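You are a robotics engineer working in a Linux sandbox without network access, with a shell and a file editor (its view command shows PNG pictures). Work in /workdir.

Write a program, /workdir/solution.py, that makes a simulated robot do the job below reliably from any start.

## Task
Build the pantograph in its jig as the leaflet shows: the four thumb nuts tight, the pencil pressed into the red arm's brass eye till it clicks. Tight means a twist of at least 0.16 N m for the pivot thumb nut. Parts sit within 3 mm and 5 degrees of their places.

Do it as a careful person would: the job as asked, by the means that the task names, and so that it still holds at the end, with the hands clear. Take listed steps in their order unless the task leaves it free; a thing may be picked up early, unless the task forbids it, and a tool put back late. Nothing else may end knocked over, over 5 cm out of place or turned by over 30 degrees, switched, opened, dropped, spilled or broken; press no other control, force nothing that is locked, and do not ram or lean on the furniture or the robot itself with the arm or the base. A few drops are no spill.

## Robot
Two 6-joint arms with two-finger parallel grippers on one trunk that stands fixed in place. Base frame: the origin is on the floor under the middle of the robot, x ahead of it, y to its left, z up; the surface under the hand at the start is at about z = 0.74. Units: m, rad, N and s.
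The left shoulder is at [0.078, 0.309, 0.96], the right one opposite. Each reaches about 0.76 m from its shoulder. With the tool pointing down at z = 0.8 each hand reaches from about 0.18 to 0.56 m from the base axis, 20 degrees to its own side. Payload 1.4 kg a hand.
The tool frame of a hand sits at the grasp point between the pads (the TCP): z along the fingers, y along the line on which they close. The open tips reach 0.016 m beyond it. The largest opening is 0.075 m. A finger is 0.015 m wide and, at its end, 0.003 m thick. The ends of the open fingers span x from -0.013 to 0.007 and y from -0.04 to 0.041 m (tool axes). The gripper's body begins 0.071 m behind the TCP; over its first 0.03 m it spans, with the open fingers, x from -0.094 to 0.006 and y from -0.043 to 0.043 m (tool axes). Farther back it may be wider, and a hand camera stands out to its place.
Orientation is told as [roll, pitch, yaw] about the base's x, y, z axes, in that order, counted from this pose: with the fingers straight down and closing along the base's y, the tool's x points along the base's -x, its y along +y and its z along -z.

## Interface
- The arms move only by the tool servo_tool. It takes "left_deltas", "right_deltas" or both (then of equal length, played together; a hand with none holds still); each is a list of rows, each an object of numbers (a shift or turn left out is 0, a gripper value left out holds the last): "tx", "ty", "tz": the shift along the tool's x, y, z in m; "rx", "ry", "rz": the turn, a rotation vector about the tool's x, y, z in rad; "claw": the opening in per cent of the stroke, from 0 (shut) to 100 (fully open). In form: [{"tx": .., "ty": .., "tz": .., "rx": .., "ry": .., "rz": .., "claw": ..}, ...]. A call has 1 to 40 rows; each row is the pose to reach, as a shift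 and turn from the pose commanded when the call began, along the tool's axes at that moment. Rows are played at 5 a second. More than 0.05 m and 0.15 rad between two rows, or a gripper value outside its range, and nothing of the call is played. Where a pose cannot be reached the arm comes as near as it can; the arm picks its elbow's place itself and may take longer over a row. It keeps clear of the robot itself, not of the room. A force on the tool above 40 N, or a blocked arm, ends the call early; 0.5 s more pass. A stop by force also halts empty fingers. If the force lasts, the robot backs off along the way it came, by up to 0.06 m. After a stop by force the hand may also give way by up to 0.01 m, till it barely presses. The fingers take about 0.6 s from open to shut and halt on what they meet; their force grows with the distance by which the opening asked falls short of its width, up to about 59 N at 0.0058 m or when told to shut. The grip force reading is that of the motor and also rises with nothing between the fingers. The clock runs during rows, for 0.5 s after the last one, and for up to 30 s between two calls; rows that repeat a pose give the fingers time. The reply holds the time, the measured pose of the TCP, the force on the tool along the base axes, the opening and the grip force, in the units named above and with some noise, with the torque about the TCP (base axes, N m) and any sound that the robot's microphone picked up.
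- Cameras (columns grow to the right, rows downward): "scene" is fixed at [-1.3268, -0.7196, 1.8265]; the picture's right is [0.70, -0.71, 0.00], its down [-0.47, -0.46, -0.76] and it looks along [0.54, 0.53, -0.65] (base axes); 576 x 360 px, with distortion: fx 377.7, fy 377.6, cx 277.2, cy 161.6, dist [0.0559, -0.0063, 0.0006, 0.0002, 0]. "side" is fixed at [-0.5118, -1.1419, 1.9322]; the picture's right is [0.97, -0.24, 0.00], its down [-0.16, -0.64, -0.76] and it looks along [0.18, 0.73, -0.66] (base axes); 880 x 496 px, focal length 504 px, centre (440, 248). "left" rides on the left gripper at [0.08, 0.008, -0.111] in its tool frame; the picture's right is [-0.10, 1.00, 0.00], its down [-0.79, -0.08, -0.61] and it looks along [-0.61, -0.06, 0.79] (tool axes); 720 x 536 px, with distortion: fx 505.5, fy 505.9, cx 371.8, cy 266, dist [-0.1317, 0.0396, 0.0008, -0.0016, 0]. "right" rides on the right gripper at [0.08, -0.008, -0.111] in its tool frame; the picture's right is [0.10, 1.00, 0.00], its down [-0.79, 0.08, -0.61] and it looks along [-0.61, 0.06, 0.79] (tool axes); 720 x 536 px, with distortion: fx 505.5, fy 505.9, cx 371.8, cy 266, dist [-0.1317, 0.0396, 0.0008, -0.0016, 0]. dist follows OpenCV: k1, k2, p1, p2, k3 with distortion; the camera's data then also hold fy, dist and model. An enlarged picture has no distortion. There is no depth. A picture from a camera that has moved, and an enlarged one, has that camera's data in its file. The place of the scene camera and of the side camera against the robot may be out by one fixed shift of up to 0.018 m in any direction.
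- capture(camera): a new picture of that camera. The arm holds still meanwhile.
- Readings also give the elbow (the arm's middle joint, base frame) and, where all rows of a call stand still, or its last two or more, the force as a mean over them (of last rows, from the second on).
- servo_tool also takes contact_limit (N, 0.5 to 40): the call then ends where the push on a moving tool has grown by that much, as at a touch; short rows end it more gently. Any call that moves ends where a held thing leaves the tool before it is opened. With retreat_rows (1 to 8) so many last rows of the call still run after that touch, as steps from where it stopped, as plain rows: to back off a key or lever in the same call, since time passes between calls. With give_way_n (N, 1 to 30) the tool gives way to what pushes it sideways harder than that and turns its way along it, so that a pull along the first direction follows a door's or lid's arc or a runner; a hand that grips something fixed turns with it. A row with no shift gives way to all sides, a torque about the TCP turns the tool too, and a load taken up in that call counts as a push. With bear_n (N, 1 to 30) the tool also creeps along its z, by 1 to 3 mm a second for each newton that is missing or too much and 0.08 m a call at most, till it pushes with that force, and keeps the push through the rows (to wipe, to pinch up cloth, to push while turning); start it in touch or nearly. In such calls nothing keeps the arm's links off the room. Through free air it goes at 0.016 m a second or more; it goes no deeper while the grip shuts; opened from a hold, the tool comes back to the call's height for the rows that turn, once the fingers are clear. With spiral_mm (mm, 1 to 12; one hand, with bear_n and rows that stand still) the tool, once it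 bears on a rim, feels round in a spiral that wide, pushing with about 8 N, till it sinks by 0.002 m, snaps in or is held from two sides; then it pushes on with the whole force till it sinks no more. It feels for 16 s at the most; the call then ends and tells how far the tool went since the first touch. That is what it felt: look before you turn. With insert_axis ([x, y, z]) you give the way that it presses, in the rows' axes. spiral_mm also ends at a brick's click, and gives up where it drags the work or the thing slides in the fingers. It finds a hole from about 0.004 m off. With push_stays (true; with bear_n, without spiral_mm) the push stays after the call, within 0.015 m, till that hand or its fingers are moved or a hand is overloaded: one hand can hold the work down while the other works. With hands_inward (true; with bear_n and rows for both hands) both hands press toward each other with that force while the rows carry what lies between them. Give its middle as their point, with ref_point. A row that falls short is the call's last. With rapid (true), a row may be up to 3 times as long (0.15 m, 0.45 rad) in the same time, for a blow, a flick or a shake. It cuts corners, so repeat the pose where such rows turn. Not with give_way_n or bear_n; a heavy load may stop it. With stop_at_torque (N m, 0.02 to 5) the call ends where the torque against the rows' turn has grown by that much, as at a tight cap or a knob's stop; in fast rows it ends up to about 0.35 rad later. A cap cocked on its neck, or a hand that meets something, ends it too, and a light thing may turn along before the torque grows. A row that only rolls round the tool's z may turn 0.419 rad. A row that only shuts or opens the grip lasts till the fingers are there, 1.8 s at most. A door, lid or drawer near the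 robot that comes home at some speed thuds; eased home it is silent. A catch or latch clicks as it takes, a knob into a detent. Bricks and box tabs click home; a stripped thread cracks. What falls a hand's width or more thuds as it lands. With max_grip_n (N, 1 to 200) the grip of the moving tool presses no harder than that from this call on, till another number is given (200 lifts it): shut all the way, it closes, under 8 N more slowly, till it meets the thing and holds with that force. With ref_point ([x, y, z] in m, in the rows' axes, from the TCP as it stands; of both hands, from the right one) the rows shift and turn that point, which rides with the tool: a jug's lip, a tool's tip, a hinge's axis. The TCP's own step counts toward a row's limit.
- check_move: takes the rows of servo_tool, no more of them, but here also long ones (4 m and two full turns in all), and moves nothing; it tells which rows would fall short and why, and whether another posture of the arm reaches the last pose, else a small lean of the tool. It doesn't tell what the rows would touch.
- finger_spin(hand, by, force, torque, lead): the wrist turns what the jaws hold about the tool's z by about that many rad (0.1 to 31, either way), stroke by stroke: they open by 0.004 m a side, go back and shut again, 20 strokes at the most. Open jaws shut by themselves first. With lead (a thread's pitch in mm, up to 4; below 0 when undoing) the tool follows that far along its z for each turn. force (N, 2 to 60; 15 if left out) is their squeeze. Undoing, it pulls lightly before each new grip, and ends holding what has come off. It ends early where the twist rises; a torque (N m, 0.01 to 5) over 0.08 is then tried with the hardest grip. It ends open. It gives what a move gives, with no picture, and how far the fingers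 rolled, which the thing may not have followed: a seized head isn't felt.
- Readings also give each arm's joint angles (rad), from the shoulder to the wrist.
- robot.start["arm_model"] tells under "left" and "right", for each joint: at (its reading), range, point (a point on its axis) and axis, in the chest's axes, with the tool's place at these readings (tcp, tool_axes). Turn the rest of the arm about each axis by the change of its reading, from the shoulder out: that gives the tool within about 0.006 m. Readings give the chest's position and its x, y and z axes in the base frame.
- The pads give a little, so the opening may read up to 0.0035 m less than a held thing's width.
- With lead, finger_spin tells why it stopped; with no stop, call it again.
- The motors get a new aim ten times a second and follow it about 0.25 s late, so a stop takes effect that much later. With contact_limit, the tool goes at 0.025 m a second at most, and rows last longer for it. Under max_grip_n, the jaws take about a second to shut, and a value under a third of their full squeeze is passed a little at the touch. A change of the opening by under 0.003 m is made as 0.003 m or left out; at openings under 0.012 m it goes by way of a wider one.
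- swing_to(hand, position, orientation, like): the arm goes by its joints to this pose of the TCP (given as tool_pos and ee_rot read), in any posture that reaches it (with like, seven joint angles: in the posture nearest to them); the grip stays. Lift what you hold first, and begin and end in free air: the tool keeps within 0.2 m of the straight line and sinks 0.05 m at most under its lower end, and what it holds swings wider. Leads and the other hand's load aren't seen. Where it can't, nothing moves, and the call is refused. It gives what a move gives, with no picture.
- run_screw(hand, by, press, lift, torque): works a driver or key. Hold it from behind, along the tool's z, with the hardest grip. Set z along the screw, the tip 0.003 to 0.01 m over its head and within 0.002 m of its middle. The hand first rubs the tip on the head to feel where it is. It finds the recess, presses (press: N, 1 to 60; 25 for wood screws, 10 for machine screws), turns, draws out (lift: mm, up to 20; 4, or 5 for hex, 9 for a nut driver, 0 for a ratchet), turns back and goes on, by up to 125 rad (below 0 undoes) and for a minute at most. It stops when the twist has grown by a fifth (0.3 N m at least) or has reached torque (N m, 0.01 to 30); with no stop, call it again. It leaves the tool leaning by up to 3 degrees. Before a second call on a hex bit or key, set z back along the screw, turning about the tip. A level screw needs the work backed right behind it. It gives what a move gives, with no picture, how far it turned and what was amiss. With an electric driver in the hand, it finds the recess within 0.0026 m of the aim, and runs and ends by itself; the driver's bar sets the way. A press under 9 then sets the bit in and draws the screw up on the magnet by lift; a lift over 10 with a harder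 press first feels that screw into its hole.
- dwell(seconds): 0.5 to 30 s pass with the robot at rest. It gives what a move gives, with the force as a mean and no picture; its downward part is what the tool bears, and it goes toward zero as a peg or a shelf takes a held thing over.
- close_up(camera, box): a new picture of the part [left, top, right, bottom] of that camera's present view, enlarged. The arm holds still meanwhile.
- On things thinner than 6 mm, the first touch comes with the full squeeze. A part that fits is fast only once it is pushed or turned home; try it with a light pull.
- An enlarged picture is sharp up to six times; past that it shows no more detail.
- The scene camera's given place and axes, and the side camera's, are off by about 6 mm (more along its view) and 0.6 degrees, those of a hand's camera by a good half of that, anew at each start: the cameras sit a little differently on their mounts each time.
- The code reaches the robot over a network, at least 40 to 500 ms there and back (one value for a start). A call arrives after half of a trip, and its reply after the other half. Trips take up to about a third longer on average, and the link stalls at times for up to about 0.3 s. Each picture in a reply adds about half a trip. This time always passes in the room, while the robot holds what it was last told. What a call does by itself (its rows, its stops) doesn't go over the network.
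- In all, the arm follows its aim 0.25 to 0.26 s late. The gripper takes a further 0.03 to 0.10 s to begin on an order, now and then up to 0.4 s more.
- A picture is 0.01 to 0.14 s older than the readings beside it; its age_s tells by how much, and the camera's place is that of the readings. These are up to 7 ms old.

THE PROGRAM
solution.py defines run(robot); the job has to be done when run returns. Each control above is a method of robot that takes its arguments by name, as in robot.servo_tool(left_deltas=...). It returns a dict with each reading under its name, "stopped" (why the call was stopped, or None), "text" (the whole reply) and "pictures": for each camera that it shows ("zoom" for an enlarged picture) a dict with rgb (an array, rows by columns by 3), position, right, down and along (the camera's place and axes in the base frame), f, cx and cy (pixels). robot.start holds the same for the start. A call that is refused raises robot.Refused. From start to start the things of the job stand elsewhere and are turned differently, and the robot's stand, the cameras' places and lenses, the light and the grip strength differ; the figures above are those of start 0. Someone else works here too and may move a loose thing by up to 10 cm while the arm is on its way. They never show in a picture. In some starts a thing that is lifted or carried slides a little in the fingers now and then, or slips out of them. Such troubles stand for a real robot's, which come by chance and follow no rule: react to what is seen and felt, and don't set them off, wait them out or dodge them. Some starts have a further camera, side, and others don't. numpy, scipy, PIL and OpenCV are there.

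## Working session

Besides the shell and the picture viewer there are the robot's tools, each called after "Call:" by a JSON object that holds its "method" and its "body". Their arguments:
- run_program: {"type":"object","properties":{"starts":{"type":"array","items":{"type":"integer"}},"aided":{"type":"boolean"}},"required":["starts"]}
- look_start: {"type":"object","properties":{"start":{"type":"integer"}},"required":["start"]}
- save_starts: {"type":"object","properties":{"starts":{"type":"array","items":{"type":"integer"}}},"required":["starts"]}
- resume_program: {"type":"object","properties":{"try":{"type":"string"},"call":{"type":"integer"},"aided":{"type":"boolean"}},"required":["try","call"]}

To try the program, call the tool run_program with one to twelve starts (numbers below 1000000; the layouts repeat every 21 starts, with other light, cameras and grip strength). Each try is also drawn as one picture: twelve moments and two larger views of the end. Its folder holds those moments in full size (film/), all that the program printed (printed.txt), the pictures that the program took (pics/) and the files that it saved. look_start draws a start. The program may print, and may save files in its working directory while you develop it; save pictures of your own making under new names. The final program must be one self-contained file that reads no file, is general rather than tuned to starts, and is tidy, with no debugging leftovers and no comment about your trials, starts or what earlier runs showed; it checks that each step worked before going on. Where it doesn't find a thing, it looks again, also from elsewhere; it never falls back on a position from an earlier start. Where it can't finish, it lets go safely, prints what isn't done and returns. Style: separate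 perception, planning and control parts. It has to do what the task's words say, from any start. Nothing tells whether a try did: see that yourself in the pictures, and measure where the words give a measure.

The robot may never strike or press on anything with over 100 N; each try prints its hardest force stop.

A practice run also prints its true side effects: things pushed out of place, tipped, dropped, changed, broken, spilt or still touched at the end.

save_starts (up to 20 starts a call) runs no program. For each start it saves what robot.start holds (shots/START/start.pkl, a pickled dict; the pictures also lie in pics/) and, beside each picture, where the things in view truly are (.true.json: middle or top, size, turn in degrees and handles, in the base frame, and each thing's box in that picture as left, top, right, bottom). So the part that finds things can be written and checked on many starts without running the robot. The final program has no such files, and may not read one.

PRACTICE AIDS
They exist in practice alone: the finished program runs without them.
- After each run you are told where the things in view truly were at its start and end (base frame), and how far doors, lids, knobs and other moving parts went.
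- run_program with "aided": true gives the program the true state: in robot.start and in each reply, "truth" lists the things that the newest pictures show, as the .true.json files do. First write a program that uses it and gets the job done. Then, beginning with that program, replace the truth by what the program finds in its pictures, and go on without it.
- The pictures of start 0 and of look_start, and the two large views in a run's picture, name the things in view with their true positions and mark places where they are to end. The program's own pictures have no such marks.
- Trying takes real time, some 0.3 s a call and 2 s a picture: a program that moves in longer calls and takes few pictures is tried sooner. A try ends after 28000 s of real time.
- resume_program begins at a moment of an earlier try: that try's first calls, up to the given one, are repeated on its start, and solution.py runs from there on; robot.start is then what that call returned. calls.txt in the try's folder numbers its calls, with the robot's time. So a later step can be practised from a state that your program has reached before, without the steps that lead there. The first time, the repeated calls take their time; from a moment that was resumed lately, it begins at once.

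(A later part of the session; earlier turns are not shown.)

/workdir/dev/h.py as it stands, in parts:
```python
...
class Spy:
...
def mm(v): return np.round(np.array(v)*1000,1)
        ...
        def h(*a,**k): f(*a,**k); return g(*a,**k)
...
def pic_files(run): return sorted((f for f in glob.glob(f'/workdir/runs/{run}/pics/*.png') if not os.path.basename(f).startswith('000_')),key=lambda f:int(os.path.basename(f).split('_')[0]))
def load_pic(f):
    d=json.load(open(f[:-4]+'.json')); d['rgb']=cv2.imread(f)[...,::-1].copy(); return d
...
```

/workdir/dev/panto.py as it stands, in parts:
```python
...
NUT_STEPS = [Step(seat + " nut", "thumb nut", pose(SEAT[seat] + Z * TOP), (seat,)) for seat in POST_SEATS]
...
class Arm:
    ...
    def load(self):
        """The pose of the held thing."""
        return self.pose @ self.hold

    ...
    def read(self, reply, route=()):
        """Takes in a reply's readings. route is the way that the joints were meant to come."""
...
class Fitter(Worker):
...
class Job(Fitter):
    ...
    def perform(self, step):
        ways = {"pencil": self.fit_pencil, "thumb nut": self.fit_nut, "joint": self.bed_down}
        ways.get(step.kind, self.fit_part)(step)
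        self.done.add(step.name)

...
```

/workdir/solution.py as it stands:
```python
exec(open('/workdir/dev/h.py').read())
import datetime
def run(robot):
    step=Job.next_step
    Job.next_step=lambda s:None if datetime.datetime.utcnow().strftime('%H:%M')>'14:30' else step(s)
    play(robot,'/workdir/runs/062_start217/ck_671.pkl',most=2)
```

```bash
cd /workdir; cp dev/panto.py solution.py; cat > dev/rp.py <<'E'
exec(open('/workdir/dev/h.py').read())
class Diverged(BaseException): pass
class Replay:
    class Refused(Exception): pass
    def __init__(s,run,n):
        log=pickle.load(open(f'/workdir/runs/{run}/log.pkl','rb'))
        s.npic=sum(e[1] in('capture','close_up') for e in log if e[0]<=n); s.log=[e for e in log if e[0]>n]; s.files=pic_files(run); s.n=n
    def __getattr__(s,name):
        def call(**kw):
            n,was,old,r=s.log.pop(0); s.n=n; r=dict(r)
            if was!=name: raise Diverged(f'{n}: {was} -> {name}')
            if name in('capture','close_up'):
                r['pictures']={kw['camera'] if name=='capture' else 'zoom':load_pic(s.files[s.npic])}; s.npic+=1
            return r
        return call
run,n,name=sys.argv[1],int(sys.argv[2]),sys.argv[3]
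_,job=pickle.load(open(f'/workdir/runs/{run}/ck_{n}.pkl','rb')); rb=Replay(run,n)
for a in job.arms: a.robot=rb
ic=Fitter.is_caught
def caught(arm):
    r=ic(arm); print(run,'call',rb.n,'nudge',r,'height',mm(arm.load[2,3]-job.scene.jig[2,3]))
    def rise(*a,**k): raise Diverged('keeps hold, lifts and tries again')
    arm.rise=rise; return r
Fitter.is_caught=staticmethod(caught)
def let_go(arm): raise Diverged('lets go')
job.let_go=let_go
try: job.perform(next(s for s in NUT_STEPS if s.name==name))
except Diverged as d: print('  ->',d)
E
ck(){ grep -a -m1 "STEP $2" runs/$1/printed.txt | sed 's/^\[\([0-9]*\) .*/\1/'; }
(timeout 100 python dev/rp.py 062_start217 671 "tracer nut"; timeout 60 python dev/rp.py 062_start212 $(ck 062_start212 "right nut") "right nut") > /tmp/a.txt 2>&1 &
(timeout 100 python dev/rp.py 062_start217 $(ck 062_start217 "right nut") "right nut"; timeout 60 python dev/rp.py 062_start225 $(ck 062_start225 "far nut") "far nut") > /tmp/b.txt 2>&1; wait; tail -n 8 /tmp/a.txt /tmp/b.txt
python -c "import ast;ast.parse(open('solution.py').read());import runpy;print(callable(runpy.run_path('solution.py')['run']))"; grep -n -E "open\(|exec\(|pickle|imwrite|truth" solution.py; head -12 solution.py; diff runs/061_start200/solution.py solution.py
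```

```text
==> /tmp/a.txt <==
062_start217 call 697 nudge True height 37.0
  -> keeps hold, lifts and tries again
062_start212 call 686 nudge True height 38.4
  -> keeps hold, lifts and tries again

==> /tmp/b.txt <==
062_start217 call 604 nudge True height 30.5
  -> lets go
062_start225 call 323 nudge True height 31.9
  -> lets go
True
"""Builds the pantograph in its jig, as the leaflet shows.

Perception fits edge models of the jig and the parts to the hand cameras' pictures, and learns from the jig
where each hand truly is. Planning chooses the hand, the grasp and the way for each part. Control moves the
soft arms and fits the parts. The job, at the end, goes through the leaflet and checks each step.
"""

import contextlib
import copy
import functools
import itertools
from collections import Counter, namedtuple
2577c2577
<             if self.is_caught(arm):
---
>             if self.is_caught(arm) and arm.load[2, 3] < entry[2, 3] - 0.003:
```

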